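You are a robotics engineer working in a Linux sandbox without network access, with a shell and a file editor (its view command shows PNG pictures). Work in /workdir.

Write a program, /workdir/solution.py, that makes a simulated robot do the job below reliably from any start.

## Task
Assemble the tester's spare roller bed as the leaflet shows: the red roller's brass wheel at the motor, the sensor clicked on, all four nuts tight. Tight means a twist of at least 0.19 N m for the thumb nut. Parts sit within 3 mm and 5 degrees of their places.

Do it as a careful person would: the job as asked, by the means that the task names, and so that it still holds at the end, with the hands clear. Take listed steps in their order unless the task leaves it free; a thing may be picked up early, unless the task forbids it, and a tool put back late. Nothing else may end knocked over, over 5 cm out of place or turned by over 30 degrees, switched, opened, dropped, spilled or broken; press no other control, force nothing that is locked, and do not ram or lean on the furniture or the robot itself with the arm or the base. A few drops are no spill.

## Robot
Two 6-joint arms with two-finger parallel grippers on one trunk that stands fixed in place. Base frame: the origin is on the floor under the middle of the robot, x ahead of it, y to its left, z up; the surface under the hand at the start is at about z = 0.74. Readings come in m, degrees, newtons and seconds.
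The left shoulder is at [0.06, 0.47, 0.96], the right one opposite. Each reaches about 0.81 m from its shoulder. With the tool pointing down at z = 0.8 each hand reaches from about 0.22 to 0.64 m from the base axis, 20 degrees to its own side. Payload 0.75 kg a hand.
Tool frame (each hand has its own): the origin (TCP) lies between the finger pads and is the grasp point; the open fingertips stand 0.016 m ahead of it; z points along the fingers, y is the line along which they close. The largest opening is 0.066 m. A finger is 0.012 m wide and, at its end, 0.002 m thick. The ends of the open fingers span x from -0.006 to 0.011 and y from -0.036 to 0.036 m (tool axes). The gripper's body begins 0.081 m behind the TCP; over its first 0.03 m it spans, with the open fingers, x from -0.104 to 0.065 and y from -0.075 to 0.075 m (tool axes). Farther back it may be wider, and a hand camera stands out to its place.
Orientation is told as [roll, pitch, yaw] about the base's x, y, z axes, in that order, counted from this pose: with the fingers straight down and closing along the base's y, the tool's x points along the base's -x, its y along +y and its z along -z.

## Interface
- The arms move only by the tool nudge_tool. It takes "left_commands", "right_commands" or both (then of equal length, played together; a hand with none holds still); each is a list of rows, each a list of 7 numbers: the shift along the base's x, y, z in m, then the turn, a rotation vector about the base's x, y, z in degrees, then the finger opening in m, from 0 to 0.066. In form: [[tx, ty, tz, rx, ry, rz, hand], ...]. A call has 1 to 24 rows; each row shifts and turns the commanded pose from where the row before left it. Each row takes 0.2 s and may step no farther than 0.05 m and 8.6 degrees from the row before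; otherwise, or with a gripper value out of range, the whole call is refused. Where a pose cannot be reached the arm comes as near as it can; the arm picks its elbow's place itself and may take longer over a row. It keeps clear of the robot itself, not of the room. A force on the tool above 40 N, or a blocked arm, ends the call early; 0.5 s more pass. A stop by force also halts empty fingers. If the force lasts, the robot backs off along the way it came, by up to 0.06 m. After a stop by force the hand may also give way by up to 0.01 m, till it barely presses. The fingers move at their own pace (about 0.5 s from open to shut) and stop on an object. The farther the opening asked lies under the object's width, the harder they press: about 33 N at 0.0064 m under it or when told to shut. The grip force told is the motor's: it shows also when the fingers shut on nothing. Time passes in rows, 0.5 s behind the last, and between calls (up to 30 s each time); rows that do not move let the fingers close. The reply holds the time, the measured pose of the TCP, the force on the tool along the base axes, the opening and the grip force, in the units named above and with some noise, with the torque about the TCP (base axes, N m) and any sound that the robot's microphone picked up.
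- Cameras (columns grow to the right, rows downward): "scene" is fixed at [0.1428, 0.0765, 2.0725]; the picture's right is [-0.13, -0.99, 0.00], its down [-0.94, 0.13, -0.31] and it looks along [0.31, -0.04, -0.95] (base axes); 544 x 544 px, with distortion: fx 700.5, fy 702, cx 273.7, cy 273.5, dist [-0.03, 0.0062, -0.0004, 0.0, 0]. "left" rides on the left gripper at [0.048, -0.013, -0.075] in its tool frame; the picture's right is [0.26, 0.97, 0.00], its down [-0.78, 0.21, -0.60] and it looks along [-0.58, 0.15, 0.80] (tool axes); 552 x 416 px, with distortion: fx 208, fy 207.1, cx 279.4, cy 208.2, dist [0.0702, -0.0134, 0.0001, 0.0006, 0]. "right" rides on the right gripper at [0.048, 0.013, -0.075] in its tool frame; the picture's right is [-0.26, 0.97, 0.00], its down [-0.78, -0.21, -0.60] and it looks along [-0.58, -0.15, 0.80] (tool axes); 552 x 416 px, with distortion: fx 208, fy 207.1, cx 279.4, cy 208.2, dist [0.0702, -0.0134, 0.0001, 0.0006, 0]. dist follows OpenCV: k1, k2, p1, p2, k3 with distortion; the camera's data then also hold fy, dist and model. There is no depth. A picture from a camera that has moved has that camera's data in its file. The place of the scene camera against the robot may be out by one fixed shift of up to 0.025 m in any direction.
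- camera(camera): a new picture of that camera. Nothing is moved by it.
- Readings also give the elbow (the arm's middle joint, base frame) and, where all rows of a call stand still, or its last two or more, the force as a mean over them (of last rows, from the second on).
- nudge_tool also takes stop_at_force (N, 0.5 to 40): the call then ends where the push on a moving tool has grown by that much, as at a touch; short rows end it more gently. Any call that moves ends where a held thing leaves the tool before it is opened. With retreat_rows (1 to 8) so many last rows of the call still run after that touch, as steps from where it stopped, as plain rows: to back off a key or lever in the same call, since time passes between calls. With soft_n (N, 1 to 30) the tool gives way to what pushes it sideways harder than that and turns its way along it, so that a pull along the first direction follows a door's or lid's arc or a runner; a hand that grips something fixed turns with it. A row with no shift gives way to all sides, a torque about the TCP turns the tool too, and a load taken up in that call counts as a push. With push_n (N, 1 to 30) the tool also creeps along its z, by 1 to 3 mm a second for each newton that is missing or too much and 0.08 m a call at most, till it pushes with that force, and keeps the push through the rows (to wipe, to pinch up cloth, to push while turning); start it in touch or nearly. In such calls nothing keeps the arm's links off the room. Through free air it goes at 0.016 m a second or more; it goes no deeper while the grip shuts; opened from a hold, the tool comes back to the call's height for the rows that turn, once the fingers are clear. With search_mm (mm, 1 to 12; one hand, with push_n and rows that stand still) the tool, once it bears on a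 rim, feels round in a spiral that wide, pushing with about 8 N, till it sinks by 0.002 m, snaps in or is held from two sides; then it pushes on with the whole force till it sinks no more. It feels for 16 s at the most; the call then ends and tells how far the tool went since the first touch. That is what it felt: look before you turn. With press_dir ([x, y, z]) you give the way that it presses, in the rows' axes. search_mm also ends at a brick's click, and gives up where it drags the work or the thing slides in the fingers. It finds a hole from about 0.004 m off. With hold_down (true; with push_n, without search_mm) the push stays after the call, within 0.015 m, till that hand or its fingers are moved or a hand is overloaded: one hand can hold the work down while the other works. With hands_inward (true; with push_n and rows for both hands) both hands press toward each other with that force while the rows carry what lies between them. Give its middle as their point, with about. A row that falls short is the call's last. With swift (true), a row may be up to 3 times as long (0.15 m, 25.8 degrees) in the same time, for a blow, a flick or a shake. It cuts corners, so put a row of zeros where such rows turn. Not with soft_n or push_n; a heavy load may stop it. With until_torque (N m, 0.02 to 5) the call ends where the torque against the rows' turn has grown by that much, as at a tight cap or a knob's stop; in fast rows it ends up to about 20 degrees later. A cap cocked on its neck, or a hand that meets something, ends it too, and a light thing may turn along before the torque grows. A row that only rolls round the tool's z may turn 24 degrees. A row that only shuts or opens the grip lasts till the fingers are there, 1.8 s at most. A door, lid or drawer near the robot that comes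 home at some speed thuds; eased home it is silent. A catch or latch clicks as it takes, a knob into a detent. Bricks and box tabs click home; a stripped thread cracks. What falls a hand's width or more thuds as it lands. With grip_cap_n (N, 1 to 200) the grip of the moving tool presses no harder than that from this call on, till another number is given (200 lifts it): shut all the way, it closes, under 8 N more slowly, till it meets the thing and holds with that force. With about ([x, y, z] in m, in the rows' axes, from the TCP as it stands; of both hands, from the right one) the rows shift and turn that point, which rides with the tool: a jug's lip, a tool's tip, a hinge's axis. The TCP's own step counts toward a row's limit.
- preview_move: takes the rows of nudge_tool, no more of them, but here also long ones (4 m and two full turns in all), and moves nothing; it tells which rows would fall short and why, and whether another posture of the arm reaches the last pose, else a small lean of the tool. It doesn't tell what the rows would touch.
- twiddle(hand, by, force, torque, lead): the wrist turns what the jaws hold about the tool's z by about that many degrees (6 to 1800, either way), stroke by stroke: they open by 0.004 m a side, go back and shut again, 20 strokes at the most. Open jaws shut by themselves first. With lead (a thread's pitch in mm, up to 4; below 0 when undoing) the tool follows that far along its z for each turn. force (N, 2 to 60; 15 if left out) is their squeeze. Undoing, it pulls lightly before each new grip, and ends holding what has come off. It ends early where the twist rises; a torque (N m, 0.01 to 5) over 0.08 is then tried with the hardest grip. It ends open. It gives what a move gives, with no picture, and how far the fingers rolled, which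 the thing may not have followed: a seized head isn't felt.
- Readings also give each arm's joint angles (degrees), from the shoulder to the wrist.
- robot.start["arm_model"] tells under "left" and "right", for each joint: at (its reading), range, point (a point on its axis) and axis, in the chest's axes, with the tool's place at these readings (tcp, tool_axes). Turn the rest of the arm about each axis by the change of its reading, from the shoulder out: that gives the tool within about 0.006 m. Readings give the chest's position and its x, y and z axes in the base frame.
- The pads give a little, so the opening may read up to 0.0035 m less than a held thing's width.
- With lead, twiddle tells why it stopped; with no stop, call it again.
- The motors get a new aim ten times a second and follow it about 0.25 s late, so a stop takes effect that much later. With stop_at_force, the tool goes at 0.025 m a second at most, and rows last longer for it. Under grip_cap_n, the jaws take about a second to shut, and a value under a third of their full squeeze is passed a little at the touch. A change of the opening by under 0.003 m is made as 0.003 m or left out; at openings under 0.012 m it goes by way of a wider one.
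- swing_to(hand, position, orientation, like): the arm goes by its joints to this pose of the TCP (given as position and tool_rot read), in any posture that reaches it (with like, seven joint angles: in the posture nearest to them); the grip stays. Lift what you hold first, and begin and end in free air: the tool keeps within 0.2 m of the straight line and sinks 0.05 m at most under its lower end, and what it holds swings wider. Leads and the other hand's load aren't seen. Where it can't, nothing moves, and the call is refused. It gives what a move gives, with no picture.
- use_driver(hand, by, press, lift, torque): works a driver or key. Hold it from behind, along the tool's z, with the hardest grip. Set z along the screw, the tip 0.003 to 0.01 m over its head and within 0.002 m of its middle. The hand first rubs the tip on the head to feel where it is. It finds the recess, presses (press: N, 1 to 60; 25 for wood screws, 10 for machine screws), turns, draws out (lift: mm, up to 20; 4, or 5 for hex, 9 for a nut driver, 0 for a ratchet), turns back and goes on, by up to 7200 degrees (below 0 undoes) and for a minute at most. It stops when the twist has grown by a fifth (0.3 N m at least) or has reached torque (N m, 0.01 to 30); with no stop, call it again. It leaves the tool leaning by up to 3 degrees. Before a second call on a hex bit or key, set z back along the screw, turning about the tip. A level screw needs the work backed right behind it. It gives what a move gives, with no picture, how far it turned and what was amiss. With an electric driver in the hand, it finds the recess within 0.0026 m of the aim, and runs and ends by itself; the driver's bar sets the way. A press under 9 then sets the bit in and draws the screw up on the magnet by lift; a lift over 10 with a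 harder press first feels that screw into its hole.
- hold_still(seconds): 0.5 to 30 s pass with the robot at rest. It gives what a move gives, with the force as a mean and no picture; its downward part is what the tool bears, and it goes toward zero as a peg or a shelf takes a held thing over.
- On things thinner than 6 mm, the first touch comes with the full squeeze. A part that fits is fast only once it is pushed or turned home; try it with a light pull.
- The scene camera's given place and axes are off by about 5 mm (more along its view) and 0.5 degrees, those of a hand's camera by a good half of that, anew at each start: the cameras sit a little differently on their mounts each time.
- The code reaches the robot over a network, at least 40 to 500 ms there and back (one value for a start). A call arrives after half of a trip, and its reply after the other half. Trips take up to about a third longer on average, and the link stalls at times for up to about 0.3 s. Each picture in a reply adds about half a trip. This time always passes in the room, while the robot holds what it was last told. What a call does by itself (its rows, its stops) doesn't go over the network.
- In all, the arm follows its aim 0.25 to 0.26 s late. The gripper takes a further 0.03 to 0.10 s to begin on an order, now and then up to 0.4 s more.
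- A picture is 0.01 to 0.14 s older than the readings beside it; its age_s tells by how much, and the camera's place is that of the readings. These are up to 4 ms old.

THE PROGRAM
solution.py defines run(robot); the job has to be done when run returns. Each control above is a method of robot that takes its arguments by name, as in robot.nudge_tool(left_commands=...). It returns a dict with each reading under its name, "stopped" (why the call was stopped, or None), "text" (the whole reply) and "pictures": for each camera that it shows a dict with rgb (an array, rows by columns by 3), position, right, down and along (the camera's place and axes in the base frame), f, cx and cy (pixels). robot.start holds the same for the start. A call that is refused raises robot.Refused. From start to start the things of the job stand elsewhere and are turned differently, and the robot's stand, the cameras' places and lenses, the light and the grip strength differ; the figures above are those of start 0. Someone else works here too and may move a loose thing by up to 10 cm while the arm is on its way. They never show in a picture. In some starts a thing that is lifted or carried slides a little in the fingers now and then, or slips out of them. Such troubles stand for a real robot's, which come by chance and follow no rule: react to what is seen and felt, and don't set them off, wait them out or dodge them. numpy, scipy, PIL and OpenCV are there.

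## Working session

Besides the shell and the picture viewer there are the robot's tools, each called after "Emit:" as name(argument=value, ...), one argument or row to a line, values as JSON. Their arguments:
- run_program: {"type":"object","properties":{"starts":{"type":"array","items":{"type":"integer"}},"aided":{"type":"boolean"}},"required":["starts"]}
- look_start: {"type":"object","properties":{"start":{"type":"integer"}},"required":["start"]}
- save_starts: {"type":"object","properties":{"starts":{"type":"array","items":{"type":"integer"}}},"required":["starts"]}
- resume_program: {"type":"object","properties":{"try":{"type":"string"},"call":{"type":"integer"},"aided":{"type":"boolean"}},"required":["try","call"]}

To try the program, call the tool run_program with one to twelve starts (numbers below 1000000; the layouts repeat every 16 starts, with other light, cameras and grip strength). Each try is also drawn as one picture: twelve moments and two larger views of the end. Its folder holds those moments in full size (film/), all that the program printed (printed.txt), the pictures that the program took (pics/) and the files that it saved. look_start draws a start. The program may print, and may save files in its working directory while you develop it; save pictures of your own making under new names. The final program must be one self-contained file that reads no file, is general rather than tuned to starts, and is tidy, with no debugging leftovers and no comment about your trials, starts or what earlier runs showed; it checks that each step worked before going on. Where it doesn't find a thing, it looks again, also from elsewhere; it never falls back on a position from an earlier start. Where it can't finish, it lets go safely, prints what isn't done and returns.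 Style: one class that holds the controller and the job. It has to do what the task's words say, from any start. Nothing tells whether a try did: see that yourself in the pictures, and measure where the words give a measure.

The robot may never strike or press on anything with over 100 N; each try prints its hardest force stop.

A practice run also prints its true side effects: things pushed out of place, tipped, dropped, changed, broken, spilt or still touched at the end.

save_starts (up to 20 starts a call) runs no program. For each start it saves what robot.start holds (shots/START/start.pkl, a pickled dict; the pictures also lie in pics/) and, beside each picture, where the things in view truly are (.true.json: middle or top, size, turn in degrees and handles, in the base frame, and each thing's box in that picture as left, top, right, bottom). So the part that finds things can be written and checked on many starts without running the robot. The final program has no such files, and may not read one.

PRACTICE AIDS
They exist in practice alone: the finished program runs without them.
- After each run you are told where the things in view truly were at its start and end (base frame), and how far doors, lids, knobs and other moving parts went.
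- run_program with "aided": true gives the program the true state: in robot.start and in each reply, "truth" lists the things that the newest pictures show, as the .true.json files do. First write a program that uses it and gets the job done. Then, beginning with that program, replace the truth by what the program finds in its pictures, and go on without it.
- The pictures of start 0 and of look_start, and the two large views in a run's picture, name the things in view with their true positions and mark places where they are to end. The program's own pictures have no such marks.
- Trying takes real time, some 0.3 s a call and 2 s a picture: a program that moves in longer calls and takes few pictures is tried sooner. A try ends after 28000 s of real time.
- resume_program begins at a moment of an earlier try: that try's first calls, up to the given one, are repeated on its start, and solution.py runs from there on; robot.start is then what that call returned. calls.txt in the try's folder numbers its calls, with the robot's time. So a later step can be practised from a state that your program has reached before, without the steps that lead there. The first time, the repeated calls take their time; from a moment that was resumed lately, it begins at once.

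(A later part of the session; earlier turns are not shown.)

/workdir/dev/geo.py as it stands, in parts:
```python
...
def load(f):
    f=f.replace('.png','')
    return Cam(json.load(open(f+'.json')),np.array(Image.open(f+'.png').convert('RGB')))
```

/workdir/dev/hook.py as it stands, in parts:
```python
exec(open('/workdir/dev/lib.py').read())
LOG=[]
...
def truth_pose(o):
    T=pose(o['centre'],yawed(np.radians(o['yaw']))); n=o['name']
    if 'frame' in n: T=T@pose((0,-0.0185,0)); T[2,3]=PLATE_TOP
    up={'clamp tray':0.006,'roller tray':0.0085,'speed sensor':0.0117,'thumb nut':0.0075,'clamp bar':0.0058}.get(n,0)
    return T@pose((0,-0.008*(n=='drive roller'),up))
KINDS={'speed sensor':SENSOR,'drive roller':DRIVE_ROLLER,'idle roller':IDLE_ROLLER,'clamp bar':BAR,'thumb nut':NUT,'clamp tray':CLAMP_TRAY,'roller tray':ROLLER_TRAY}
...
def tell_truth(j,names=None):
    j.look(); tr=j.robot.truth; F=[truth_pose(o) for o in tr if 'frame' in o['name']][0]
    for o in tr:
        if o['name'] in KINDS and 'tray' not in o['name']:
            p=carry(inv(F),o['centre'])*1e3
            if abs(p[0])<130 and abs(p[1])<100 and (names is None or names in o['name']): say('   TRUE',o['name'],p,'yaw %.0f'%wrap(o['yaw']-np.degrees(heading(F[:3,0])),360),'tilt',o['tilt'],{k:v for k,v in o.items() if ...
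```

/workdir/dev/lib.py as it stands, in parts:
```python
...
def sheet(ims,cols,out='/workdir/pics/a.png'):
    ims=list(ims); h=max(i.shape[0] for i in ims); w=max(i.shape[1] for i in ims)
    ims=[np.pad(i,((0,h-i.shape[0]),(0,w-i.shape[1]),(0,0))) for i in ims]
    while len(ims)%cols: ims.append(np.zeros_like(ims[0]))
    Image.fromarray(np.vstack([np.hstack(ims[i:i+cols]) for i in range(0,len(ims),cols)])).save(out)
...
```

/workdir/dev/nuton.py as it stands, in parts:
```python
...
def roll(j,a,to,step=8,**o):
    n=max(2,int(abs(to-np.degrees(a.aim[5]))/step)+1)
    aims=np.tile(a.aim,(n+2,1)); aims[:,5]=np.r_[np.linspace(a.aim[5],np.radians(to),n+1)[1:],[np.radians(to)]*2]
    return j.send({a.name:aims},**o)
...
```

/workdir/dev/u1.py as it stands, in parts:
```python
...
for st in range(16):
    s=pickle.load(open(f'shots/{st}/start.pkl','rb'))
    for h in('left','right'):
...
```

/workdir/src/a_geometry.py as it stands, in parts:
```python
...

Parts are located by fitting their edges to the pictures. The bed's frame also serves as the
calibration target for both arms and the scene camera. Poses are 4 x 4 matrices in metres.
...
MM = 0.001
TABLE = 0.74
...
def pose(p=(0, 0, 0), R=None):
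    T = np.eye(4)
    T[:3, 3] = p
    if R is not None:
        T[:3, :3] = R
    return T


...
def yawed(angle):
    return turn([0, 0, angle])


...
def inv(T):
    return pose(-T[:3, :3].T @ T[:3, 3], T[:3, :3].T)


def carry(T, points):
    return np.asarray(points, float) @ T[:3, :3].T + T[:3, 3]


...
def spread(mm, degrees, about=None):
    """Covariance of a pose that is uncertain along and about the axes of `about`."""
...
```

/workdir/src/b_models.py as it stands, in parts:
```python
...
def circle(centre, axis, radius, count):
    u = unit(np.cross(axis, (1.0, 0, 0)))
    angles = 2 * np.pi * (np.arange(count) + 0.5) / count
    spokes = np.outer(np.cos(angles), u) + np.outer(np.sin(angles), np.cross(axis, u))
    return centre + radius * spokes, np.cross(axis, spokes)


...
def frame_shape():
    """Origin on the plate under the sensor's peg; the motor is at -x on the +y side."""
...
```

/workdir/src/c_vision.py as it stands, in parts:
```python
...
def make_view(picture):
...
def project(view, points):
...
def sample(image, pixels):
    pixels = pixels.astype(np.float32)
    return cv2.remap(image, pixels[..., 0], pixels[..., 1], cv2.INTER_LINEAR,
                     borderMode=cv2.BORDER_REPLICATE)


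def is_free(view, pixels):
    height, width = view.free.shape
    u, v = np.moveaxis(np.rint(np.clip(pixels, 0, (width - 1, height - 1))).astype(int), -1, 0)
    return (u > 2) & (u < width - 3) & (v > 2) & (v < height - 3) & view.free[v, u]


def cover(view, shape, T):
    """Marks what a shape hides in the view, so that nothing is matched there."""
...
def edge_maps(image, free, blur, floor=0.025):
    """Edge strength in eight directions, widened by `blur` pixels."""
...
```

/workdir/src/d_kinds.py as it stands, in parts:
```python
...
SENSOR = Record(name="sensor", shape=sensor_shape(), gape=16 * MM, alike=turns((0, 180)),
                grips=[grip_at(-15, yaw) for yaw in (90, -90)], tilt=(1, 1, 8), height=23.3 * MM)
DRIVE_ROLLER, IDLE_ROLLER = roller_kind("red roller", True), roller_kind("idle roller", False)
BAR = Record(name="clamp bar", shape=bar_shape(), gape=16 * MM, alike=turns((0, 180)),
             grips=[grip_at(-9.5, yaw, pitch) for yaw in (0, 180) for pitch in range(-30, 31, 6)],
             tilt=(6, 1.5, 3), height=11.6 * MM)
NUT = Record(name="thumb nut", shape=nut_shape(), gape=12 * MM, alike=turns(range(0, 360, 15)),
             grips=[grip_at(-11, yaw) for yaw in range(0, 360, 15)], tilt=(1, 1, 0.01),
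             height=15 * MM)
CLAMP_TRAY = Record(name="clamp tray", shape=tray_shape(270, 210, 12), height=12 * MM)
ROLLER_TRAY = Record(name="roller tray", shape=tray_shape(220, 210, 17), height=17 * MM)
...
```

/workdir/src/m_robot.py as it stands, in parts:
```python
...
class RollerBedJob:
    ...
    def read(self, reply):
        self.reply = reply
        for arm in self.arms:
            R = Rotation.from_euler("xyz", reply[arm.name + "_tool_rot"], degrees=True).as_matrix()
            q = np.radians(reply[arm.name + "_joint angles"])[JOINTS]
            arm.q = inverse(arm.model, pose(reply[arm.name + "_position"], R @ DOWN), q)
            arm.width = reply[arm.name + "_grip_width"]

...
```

```bash
cd /workdir; cat > dev/t22.py <<'E'
exec(open('/workdir/dev/lib.py').read())
ims=[]; P=[]; names={}
for st in range(56):
    s=pickle.load(open(f'shots/{st}/start.pkl','rb')); v=make_view(s['pictures']['scene']); P.append(np.r_[v.T[:3,3],v.focus[0]])
    for f in glob.glob(f'shots/{st}/pics/*.true.json'):
        tr=json.load(open(f)); tr=tr['things'] if isinstance(tr,dict) else tr
        for o in tr: names.setdefault(o['name'],[]).append(o['centre']+[o['foot_top_z'][1] if 'foot_top_z' in o else 0])
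    if st in range(16,56,4) or st in(29,31):
        x,y=np.meshgrid(0.8-np.arange(240)*0.00275,0.6-np.arange(440)*0.00275,indexing='ij')
        uv=project(v,carry(inv(v.T),np.stack([x,y,x*0+0.75],-1))); im=(sample(v.rgb,uv)*is_free(v,uv)[...,None]).astype(np.uint8); cv2.putText(im,str(st),(4,16),0,.6,(255,0,255),2); ims.append(im)
P=np.array(P); print(P.min(0),P.max(0)); print(P[[0,16,32,48,2,18,34]])
for n,c in names.items(): print(n,np.min(c,0),np.max(c,0))
sheet(ims,3)
E
python3 dev/t22.py
```

```text
[  0.06  -0.55   1.33 458.6 ] [  0.43   0.7    2.12 700.5 ]
[[  0.14   0.08   2.07 700.5 ]
 [  0.28  -0.02   1.75 524.  ]
 [  0.31   0.19   1.74 562.7 ]
 [  0.29   0.04   1.75 534.6 ]
 [  0.22  -0.22   1.72 524.7 ]
 [  0.24  -0.23   1.73 494.6 ]
 [  0.08  -0.3    2.04 700.5 ]]
roller bed frame [ 0.42 -0.1   0.77  0.8 ] [0.59 0.05 0.77 0.8 ]
drive roller [0.48 0.13 0.76 0.77] [0.61 0.31 0.76 0.77]
idle roller [0.47 0.08 0.76 0.77] [0.61 0.41 0.76 0.77]
clamp bar [ 0.41 -0.45  0.75  0.75] [ 0.68 -0.16  0.76  0.78]
speed sensor [ 0.31 -0.46  0.75  0.76] [ 0.53 -0.3   0.76  0.77]
thumb nut [ 0.3  -0.48  0.75  0.76] [ 0.54 -0.13  0.75  0.76]
clamp tray [ 0.51 -0.39  0.75  0.75] [ 0.56 -0.23  0.75  0.75]
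roller tray [0.47 0.15 0.75 0.76] [0.6  0.33 0.75 0.76]
playmat [0.49 0.41 0.76 0.  ] [0.54 0.56 0.76 0.  ]
mat tray [0.54 0.52 0.76 0.78] [0.54 0.52 0.76 0.78]
roller bed leaflet [ 0.77 -0.12  0.87  1.  ] [0.8  0.12 0.87 1.  ]
```

View /workdir/pics/a.png

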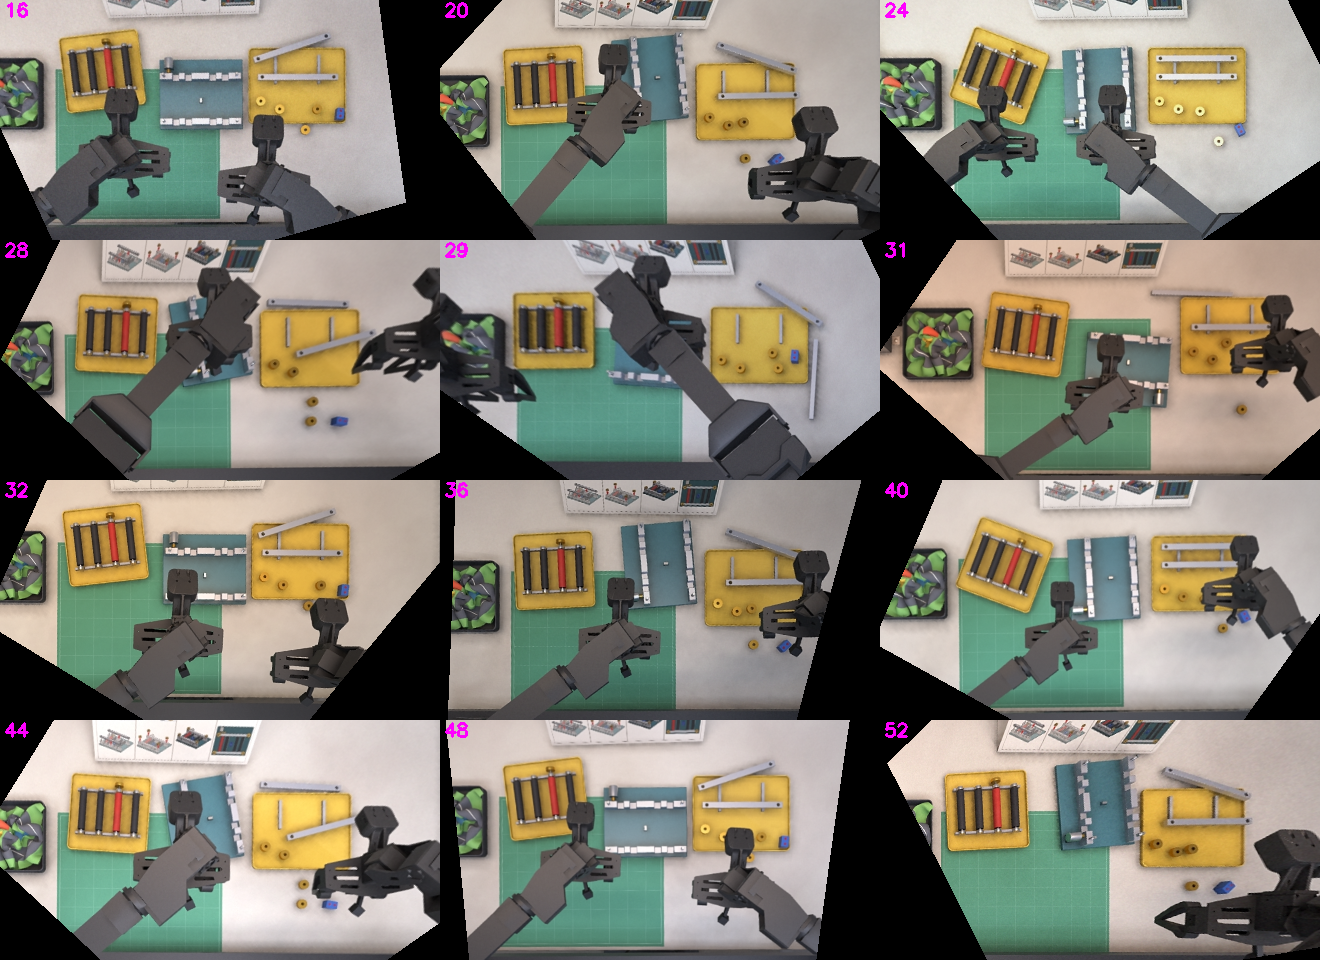

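```bash
cd /workdir; cat > dev/t23.py <<'E'
exec(open('/workdir/dev/hook.py').read())
def truth_of(st,cam='scene'):
    tr=json.load(open(f'shots/{st}/pics/000_{cam}.true.json')); return tr['things'] if isinstance(tr,dict) else tr
def tints(rgb,free):
    light=np.log(rgb.astype(np.float32)+8)
    t=np.stack([light[...,0]-light[...,1],light[...,2]-light[...,1],light.mean(-1)],-1)
    s=t[free]; pale=s[(np.abs(s[:,:2]).sum(1)<0.45)&(s[:,2]>np.median(s[:,2]))]
    return t-np.median(pale,0)
if __name__=='__main__':
  C={}
  for st in range(56):
    s=pickle.load(open(f'shots/{st}/start.pkl','rb')); v=make_view(s['pictures']['scene']); t=tints(v.rgb,v.free)
    for o in truth_of(st):
        if st<16 and o['name'] in('speed sensor','clamp bar') and (o['tilt']>0 or o['name']=='clamp bar' and np.hypot(o['centre'][0]-.06,o['centre'][1]+.47)>.58): print(st,o['name'],o['centre'],o['yaw'],o['tilt'],o['foot_top_z'],'%.3f'%np.hypot(o['centre'][0]-.06,o['centre'][1]+.47))
        if 'box' not in o or o['name'] not in list(KINDS)+['roller bed frame']: continue
        b=o['box']; c=np.array([(b[0]+b[2])/2,(b[1]+b[3])/2]); T=pose(o['centre'],yawed(np.radians(o['yaw'])))
        off={'thumb nut':[(8,0),(-8,0),(0,8),(0,-8)],'roller bed frame':[(40,-15),(-40,-15),(0,15)],'clamp tray':[(90,-50),(-20,-20),(0,90)],'roller tray':[(95,0),(-95,0),(0,90)],'speed sensor':[(0,0),(6,0),(-6,0)]}.get(o['name'],[(0,0),(0,2),(2,0)])
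        p=project(v,carry(inv(v.T)@T,np.c_[off,np.zeros(len(off))]*MM)); p+=c-project(v,carry(inv(v.T)@T,(0,0,0)))
        C.setdefault(o['name'],[]).append(np.median(sample(t,p[None])[0],0))
  for n,c in C.items(): print(n,len(c),np.percentile(c,[10,25,50,75,90],axis=0).T.tolist().__repr__()[:0],*[np.percentile(np.array(c)[:,k],[10,25,50,75,90]) for k in range(3)])
E
python3 dev/t23.py
```

```text
0 clamp bar [0.661, -0.219, 0.758] 108.0 0 [0.752, 0.764] 0.651
3 clamp bar [0.659, -0.161, 0.758] -98.0 0 [0.752, 0.764] 0.674
4 clamp bar [0.625, -0.26, 0.756] -112.0 12 [0.74, 0.772] 0.603
7 clamp bar [0.642, -0.3, 0.758] -99.0 0 [0.752, 0.764] 0.606
8 clamp bar [0.63, -0.285, 0.758] -90.0 0 [0.752, 0.764] 0.599
9 clamp bar [0.655, -0.367, 0.755] 90.0 14 [0.745, 0.764] 0.604
10 clamp bar [0.67, -0.346, 0.757] -72.0 15 [0.74, 0.774] 0.622
12 clamp bar [0.633, -0.231, 0.746] 87.0 0 [0.74, 0.752] 0.621
13 clamp bar [0.415, -0.436, 0.748] 177.0 90 [0.74, 0.756] 0.357
13 clamp bar [0.619, -0.367, 0.757] -125.0 9 [0.74, 0.775] 0.568
15 clamp bar [0.675, -0.23, 0.748] -92.0 90 [0.74, 0.756] 0.660
roller bed frame 56  [-0.34 -0.28 -0.23 -0.16  0.01] [0.02 0.05 0.06 0.08 0.09] [-0.94 -0.54 -0.45 -0.37 -0.31]
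drive roller 56  [0.96 0.98 1.   1.02 1.03] [-0.09 -0.08 -0.07 -0.06 -0.05] [-0.81 -0.75 -0.69 -0.65 -0.61]
idle roller 168  [-0.    0.01  0.02  0.03  0.04] [0.02 0.03 0.04 0.05 0.06] [-1.19 -1.11 -1.05 -1.   -0.95]
clamp bar 112  [-0.02 -0.02 -0.01 -0.    0.  ] [0.03 0.04 0.05 0.06 0.07] [-0.14 -0.11 -0.05  0.03  0.1 ]
speed sensor 52  [-0.32 -0.3  -0.25 -0.16  0.01] [0.48 0.51 0.53 0.54 0.56] [-0.66 -0.6  -0.53 -0.44 -0.41]
thumb nut 216  [-0.02  0.11  0.21  0.23  0.25] [-0.86 -0.83 -0.76 -0.64 -0.36] [-0.78 -0.63 -0.46 -0.09  0.07]
clamp tray 53  [0.09 0.14 0.15 0.16 0.17] [-0.77 -0.74 -0.7  -0.57 -0.31] [-0.5  -0.4  -0.31 -0.25 -0.21]
roller tray 46  [0.05 0.14 0.17 0.18 0.18] [-0.75 -0.73 -0.71 -0.67 -0.34] [-0.73 -0.52 -0.38 -0.32 -0.28]
```

```bash
cd /workdir; cat > src/c_wide.py <<'E'
# Spotting things anywhere on the table, in a view laid flat on a grid

CELL = 2 * MM
GRID = np.stack(np.broadcast_arrays(np.arange(0.17, 0.8, CELL), np.arange(-0.62, 0.56, CELL)[:, None],
                                    TABLE + 0.016), -1)


def tints(view):
    """Red and blue against green, and brightness, as logarithms relative to the table's white."""
    red, green, blue = np.moveaxis(np.log(view.rgb.astype(np.float32) + 8), -1, 0)
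    tint = np.stack([red - green, blue - green, (red + green + blue) / 3], -1)
    seen = tint[view.free]
    pale = (np.abs(seen[:, :2]).sum(1) < 0.5) & (seen[:, 2] >= np.median(seen[:, 2]))
    return tint - np.median(seen[pale] if pale.any() else seen, 0)


def flatten(view):
    pixels = project(view, carry(inv(view.T), GRID))
    free = is_free(view, pixels)
    return Record(edges=edge_maps(sample(view.image, pixels), free, 2), free=free,
                  tints=sample(tints(view), pixels))


def outline_of(shape, count):
    """Points around the main solid as seen from above, and their normals, as complex numbers."""
    corners = shape.solids[0][:, :2].round(6)
    corners = corners[ConvexHull(corners).vertices] @ (1, 1j)
    sides = np.roll(corners, -1) - corners
    ends = np.cumsum(abs(sides))
    along = (np.arange(count) + 0.5) / count * ends[-1]
    i = np.searchsorted(ends, along)
    return corners[i] + sides[i] * (1 - (ends[i] - along) / abs(sides[i])), sides[i] * 1j


def sweep(flat, kind, most):
    """The places where a kind's outline and colour match best: rows of score, x, y, yaw."""
    outline, normals = outline_of(kind.shape, 48)
    inner = outline.mean() + 0.7 * (outline[::2] - outline.mean())
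    likeness = np.exp(-0.5 * (((flat.tints - kind.tint) / kind.tint_range) ** 2).sum(-1)) * flat.free
    size, pad = flat.free.shape, 90
    maps = np.pad(np.r_[flat.edges, [likeness]].astype(np.float32), ((0, 0), (pad, pad), (pad, pad)))
    best, best_yaw = np.zeros(size, np.float32), np.zeros(size)
    for yaw in np.arange(0, np.pi, min(0.2, 4.5 * MM / abs(outline).max())):
        channels = np.r_[np.rint((np.angle(normals) + yaw) * 8 / np.pi) % 8, [8] * len(inner)]
        cells = (np.r_[outline, inner] - outline.mean()) * np.exp(1j * yaw) / CELL + pad * (1 + 1j)
        score = np.zeros(size, np.float32)
        for k, i, j in np.rint([channels, cells.imag, cells.real]).astype(int).T:
            score += maps[k, i:i + size[0], j:j + size[1]]
        best_yaw[score > best] = yaw
        best = np.maximum(best, score)
    best[GRID[..., 0] > REACH_AHEAD] = 0
    places = []
    for _ in range(most):
        cell = np.unravel_index(best.argmax(), size)
        places.append((best[cell] / len(outline), *GRID[cell][:2], best_yaw[cell]))
        local = ((GRID - GRID[cell])[..., :2] @ (1, 1j)) * np.exp(-1j * best_yaw[cell])
        best[(abs(local.real) < 1.3 * np.ptp(outline.real) / 2 + 0.005)
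             & (abs(local.imag) < 1.3 * np.ptp(outline.imag) / 2 + 0.005)] = 0
    return places, outline.mean()


E
sed -i 's/^PLATE_TOP = .*/&\nREACH_AHEAD = 0.71/' src/a_geometry.py
cat >> src/d_kinds.py <<'E'

FRAME = Record(name="frame", shape=frame_shape(), height=13 * MM)
for _k, _t, _r in ((FRAME, (-.26, .06, -.5), (.12, .1, .35)), (DRIVE_ROLLER, (1, -.07, -.7), (.25, .2, .4)), (IDLE_ROLLER, (.02, .04, -1.1), (.12, .12, .3)),
                   (BAR, (0, .04, -.05), (.08, .1, .3)), (SENSOR, (-.27, .53, -.53), (.2, .2, .4)), (NUT, (.18, -.7, -.4), (.2, .3, .6)),
                   (CLAMP_TRAY, (.16, -.72, -.35), (.12, .2, .3)), (ROLLER_TRAY, (.16, -.72, -.35), (.12, .2, .3))):
    _k.tint, _k.tint_range = _t, _r
E
cat > dev/t24.py <<'E'
exec(open('/workdir/dev/hook.py').read())
search=_search
from multiprocessing import Pool
cv2.setNumThreads(1)
KS={**KINDS,'roller bed frame':FRAME}; N={'thumb nut':4,'idle roller':3,'clamp bar':2}
def truth_of(st,cam='scene'):
    tr=json.load(open(f'shots/{st}/pics/000_{cam}.true.json')); return tr['things'] if isinstance(tr,dict) else tr
def one(st):
    s=pickle.load(open(f'shots/{st}/start.pkl','rb')); v=make_view(s['pictures']['scene']); flat=flatten(v); out=[]
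    tr=truth_of(st)
    for n,k in KS.items():
        t=time.time(); pl,_=sweep(flat,k,N.get(n,1)+3); t=time.time()-t
        for p in pl:
            d=[np.hypot(o['centre'][0]-p[1],o['centre'][1]-p[2]) for o in tr if o['name']==n]+[1]
            out.append((n,st,p,min(d)<(0.024 if n=='thumb nut' else 0.035),t))
    return out
R=sum(Pool(2).map(one,range(0,56,2)),[])
for n in KS:
    r=[x for x in R if x[0]==n]; g=[x[2][0] for x in r if x[3]]; b=sorted([(round(float(x[2][0]),2),x[1]) for x in r if not x[3]])[::-1]
    print(n,'t%.1f'%r[0][4],len(g),np.percentile(g,[0,10,25,50,90]),'false',b[:6])
E
time python3 dev/t24.py
```

```text
speed sensor t0.2 28 [0.55 0.76 0.86 0.89 0.93] false [(0.94, 52), (0.59, 54), (0.58, 36), (0.58, 6), (0.57, 40), (0.57, 32)]
drive roller t0.4 26 [0.56 0.67 0.71 0.76 0.84] false [(0.52, 36), (0.51, 40), (0.51, 40), (0.51, 32), (0.51, 4), (0.5, 38)]
idle roller t0.4 56 [0.66 0.69 0.71 0.73 0.8 ] false [(0.82, 50), (0.82, 32), (0.81, 50), (0.81, 8), (0.8, 16), (0.79, 50)]
clamp bar t0.8 52 [0.66 0.75 0.8  0.88 0.92] false [(0.9, 40), (0.88, 40), (0.87, 40), (0.85, 42), (0.85, 26), (0.85, 16)]
thumb nut t0.3 90 [0.74 0.79 0.83 0.91 1.06] false [(1.15, 36), (1.03, 36), (0.98, 6), (0.97, 50), (0.93, 52), (0.92, 52)]
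clamp tray t1.2 26 [0.56 0.6  0.65 0.71 0.82] false [(0.77, 16), (0.76, 22), (0.73, 32), (0.72, 44), (0.72, 28), (0.71, 36)]
roller tray t1.1 20 [0.41 0.5  0.64 0.7  0.77] false [(0.8, 22), (0.78, 44), (0.78, 36), (0.77, 20), (0.76, 52), (0.75, 52)]
roller bed frame t1.1 25 [0.32 0.52 0.59 0.72 0.85] false [(0.49, 44), (0.44, 4), (0.43, 36), (0.42, 0), (0.41, 38), (0.41, 12)]
real	1m25.520s
user	2m27.955s
sys	0m0.878s
```

```bash
cd /workdir; cat > dev/t24.py <<'E'
exec(open('/workdir/dev/hook.py').read())
search=_search
from multiprocessing import Pool
from scipy.optimize import least_squares
cv2.setNumThreads(1)
KS={**KINDS,'roller bed frame':FRAME}; N={'thumb nut':4,'idle roller':3,'clamp bar':2}
def truth_of(st,cam='scene'):
    tr=json.load(open(f'shots/{st}/pics/000_{cam}.true.json')); return tr['things'] if isinstance(tr,dict) else tr
def scene_view(st):
    s=pickle.load(open(f'shots/{st}/start.pkl','rb')); v=make_view(s['pictures']['scene']); tr=truth_of(st)
    ok=[o for o in tr if o['name'] in KINDS and 'tray' not in o['name'] and min(o['box'])>1 and max(o['box'])<542]
    c=np.array([o['centre'] for o in ok]); b=np.array([o['box'] for o in ok]); b=(b[:,:2]+b[:,2:])/2-.5
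    x=least_squares(lambda x:np.r_[(project(v,carry(inv(pose(x)@v.T),c))-b).ravel(),x*50],np.zeros(3)).x
    v.T=pose(x)@v.T
    for n,sd in(('left',1),('right',-1)):
        R=Rotation.from_euler('xyz',s[n+'_tool_rot'],degrees=True).as_matrix()@DOWN; T=pose(s[n+'_position'],R)
        cube=np.array(list(product((-1,1),repeat=3))); sh=np.array([.06,.47*sd,.96]); el=np.array(s[n+'_elbow']); wr=carry(T,(0,0,-.2))
        cover(v,Record(solids=[np.r_[a+.04*cube,b+.04*cube] for a,b in((sh,el),(el,wr))]+[carry(T,np.r_[GRIPPER_BODY,[(0,0,.02)],(0,0,-.2)+.04*cube,(.08,0,-.08)+.03*cube])]),inv(v.T))
    return v,tr
def one(st):
    v,tr=scene_view(st); flat=flatten(v); out=[]
    for n,k in KS.items():
        pl,mid=sweep(flat,k,N.get(n,1)+(2 if n not in('thumb nut','clamp bar') else 5))
        for p in pl:
            t=time.time(); fits=[]
            for fl in ((0,np.pi) if k in(FRAME,DRIVE_ROLLER) else (0,)):
                h={'drive roller':.017,'idle roller':.017}.get(n,k.height+(.003 if k in(NUT,SENSOR) else .008*(k is BAR)))
                g=pose((p[1],p[2],TABLE+h),yawed(p[3]+fl))@pose((-mid.real,-mid.imag,0))
                fits.append(search(v,k.shape,inv(v.T)@g,spread((3,3,3),getattr(k,'tilt',(.5,.5,2))),keep=2))
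            f=max(fits,key=lambda f:f.score); T=v.T@f.T
            d=[np.linalg.norm((truth_pose(o)-T)[:2,3]) for o in tr if o['name']==n]+[1]
            out.append((n,st,p,f.score,f.support,min(d),time.time()-t))
    miss=[(o['name'],st) for o in tr if o['name'] in KS and is_free(v,project(v,carry(inv(v.T),o['centre']))) and not any(x[0]==o['name'] and np.hypot(o['centre'][0]-x[2][1],o['centre'][1]-x[2][2])<.015 for x in out)]
    return out,miss
if __name__=='__main__':
    R=Pool(2).map(one,range(0,56)); print('missed',sum([r[1] for r in R],[])); R=sum([r[0] for r in R],[]); pickle.dump(R,open('dev/spots.pkl','wb'))
E
cat > dev/t25.py <<'E'
exec(open('/workdir/dev/lib.py').read())
R=pickle.load(open('dev/spots.pkl','rb')); ims=[]
for n in dict.fromkeys(x[0] for x in R):
    im=np.full((330,330,3),255,np.uint8)
    for k in range(0,11): 
        cv2.line(im,(k*30,0),(k*30,330),(225,)*3 if k%5 else (150,)*3); cv2.line(im,(0,330-k*30),(330,330-k*30),(225,)*3 if k%5 else (150,)*3)
    for x in R:
        if x[0]==n: cv2.circle(im,(int(x[2][0]*300),330-int(x[3]*300)),2,(0,150,0) if x[5]<.012 else (255,0,0),-1)
    cv2.putText(im,n+' x:sweep y:fit',(4,14),0,.45,(0,0,0)); ims.append(im)
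    print(n,np.percentile([x[5]*1e3 for x in R if x[0]==n and x[5]<.012],[50,90,100]),np.percentile([x[4] for x in R if x[0]==n and x[5]<.012],[5,50]))
sheet(ims,4)
E
export OMP_NUM_THREADS=1 OPENBLAS_NUM_THREADS=1; time python3 dev/t24.py; python3 dev/t25.py
```

```text
multiprocessing.pool.RemoteTraceback: 
"""
Traceback (most recent call last):
  File "/workdir/dev/t24.py", line 21, in one
    v,tr=scene_view(st); flat=flatten(v); out=[]
         ~~~~~~~~~~^^^^
  File "/workdir/dev/t24.py", line 11, in scene_view
    ok=[o for o in tr if o['name'] in KINDS and 'tray' not in o['name'] and min(o['box'])>1 and max(o['box'])<542]
                                                                                ~^^^^^^^
KeyError: 'box'
"""

The above exception was the direct cause of the following exception:

Traceback (most recent call last):
  File "/workdir/dev/t24.py", line 36, in <module>
    R=Pool(2).map(one,range(0,56)); print('missed',sum([r[1] for r in R],[])); R=sum([r[0] for r in R],[]); pickle.dump(R,open('dev/spots.pkl','wb'))
KeyError: 'box'

real	4m41.009s
user	6m55.519s
sys	0m26.726s
Traceback (most recent call last):
  File "/workdir/dev/t25.py", line 2, in <module>
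    R=pickle.load(open('dev/spots.pkl','rb')); ims=[]
                  ~~~~^^^^^^^^^^^^^^^^^^^^^^
FileNotFoundError: [Errno 2] No such file or directory: 'dev/spots.pkl'
```

View /workdir/pics/a.png

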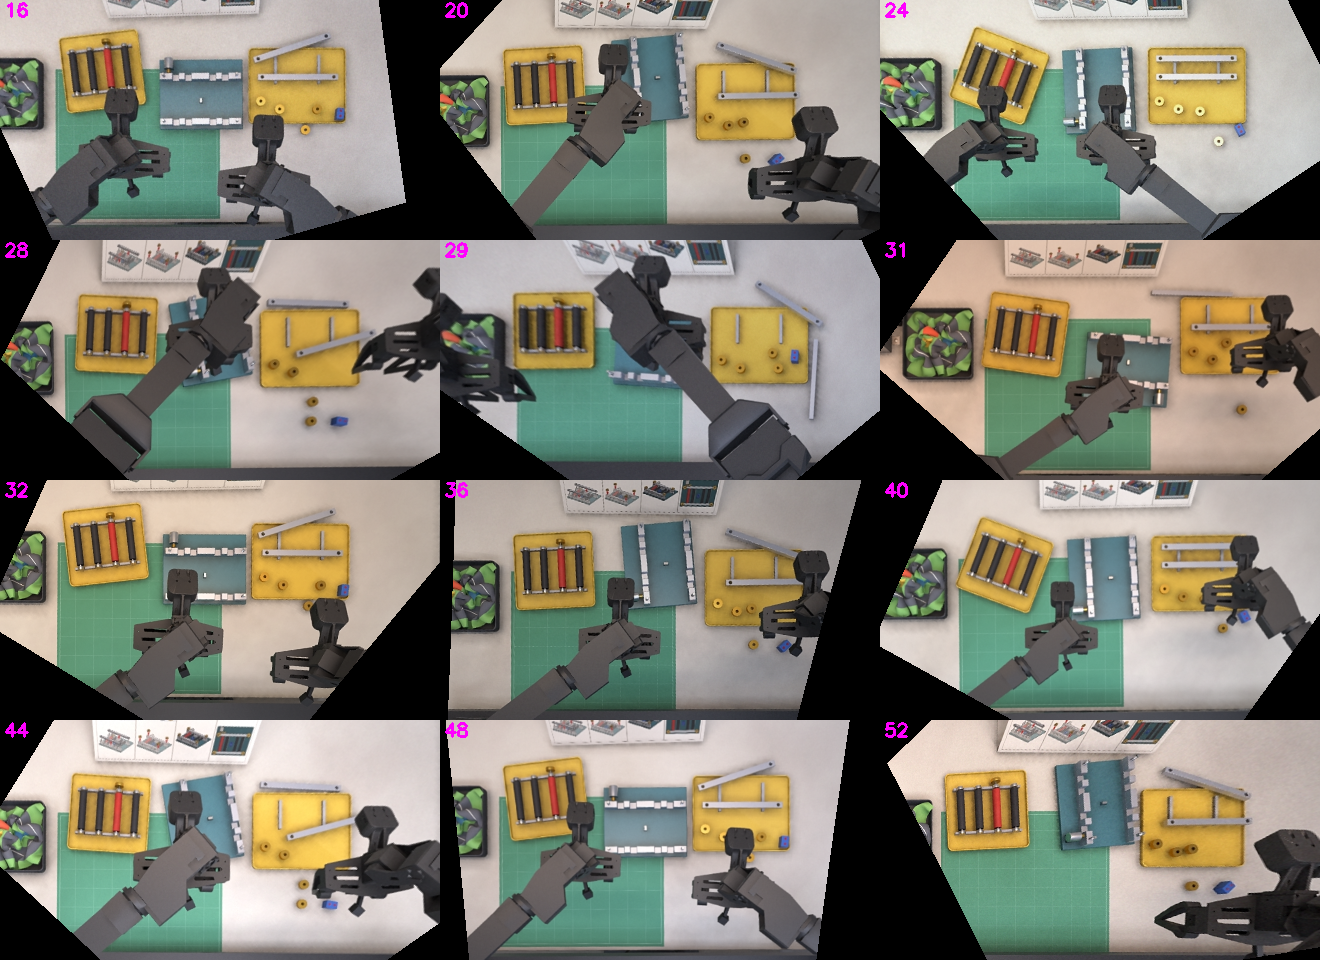

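```bash
cd /workdir; sed -i "s/'tray' not in o\['name'\] and min/'tray' not in o['name'] and 'box' in o and min/; s/fits.append(search(v,k.shape,inv(v.T)@g,spread((3,3,3),getattr(k,'tilt',(.5,.5,2))),keep=2))/G=inv(v.T)@g; fits.append(refine(v,k.shape,G,G,spread((3,3,2),getattr(k,'tilt',(.5,.5,2))),sigmas=(2,1.5,1,1,.7,.7)))/" dev/t24.py; export OMP_NUM_THREADS=1 OPENBLAS_NUM_THREADS=1; time python3 dev/t24.py && python3 dev/t25.py
```

```text
missed [('roller tray', 0), ('idle roller', 2), ('roller tray', 3), ('idle roller', 5), ('roller tray', 5), ('drive roller', 6), ('roller tray', 7), ('roller bed frame', 8), ('drive roller', 10), ('roller tray', 10), ('thumb nut', 11), ('idle roller', 12), ('clamp bar', 13), ('clamp bar', 14), ('clamp bar', 14), ('thumb nut', 14), ('roller tray', 16), ('thumb nut', 17), ('idle roller', 21), ('clamp bar', 21), ('roller tray', 21), ('roller tray', 22), ('drive roller', 23), ('idle roller', 23), ('idle roller', 23), ('idle roller', 23), ('thumb nut', 24), ('idle roller', 25), ('thumb nut', 25), ('roller tray', 25), ('clamp bar', 26), ('clamp bar', 28), ('roller tray', 28), ('idle roller', 29), ('roller bed frame', 30), ('clamp bar', 31), ('roller tray', 31), ('roller tray', 33), ('roller bed frame', 34), ('clamp bar', 34), ('clamp bar', 35), ('clamp bar', 37), ('thumb nut', 37), ('clamp tray', 37), ('drive roller', 38), ('thumb nut', 38), ('thumb nut', 38), ('roller tray', 38), ('clamp bar', 40), ('clamp tray', 40), ('thumb nut', 41), ('roller tray', 41), ('drive roller', 43), ('clamp bar', 43), ('clamp bar', 43), ('roller tray', 43), ('clamp bar', 44), ('roller tray', 44), ('drive roller', 45), ('idle roller', 45), ('idle roller', 46), ('idle roller', 46), ('roller tray', 47), ('roller tray', 48), ('clamp bar', 49), ('clamp bar', 49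), ('clamp tray', 49), ('roller tray', 49), ('roller tray', 51), ('thumb nut', 52), ('thumb nut', 53), ('roller tray', 53), ('drive roller', 54), ('clamp bar', 54), ('roller tray', 54), ('clamp bar', 55), ('clamp bar', 55)]
speed sensor [ 3.26  8.15 11.29] [ 66.98 112.8 ]
drive roller [ 2.03  4.94 11.69] [ 77.23 147.68]
idle roller [2.41 6.76 9.81] [ 68.95 111.53]
clamp bar [ 2.35  6.66 11.47] [111.08 174.49]
thumb nut [1.55 3.68 8.29] [51.19 67.88]
clamp tray [ 4.08  7.01 10.69] [70.41 98.78]
roller tray [ 5.28  9.7  11.35] [66.15 96.54]
roller bed frame [1.74 5.51 8.6 ] [333.12 844.73]
real	2m31.912s
user	4m50.349s
sys	0m1.479s
```

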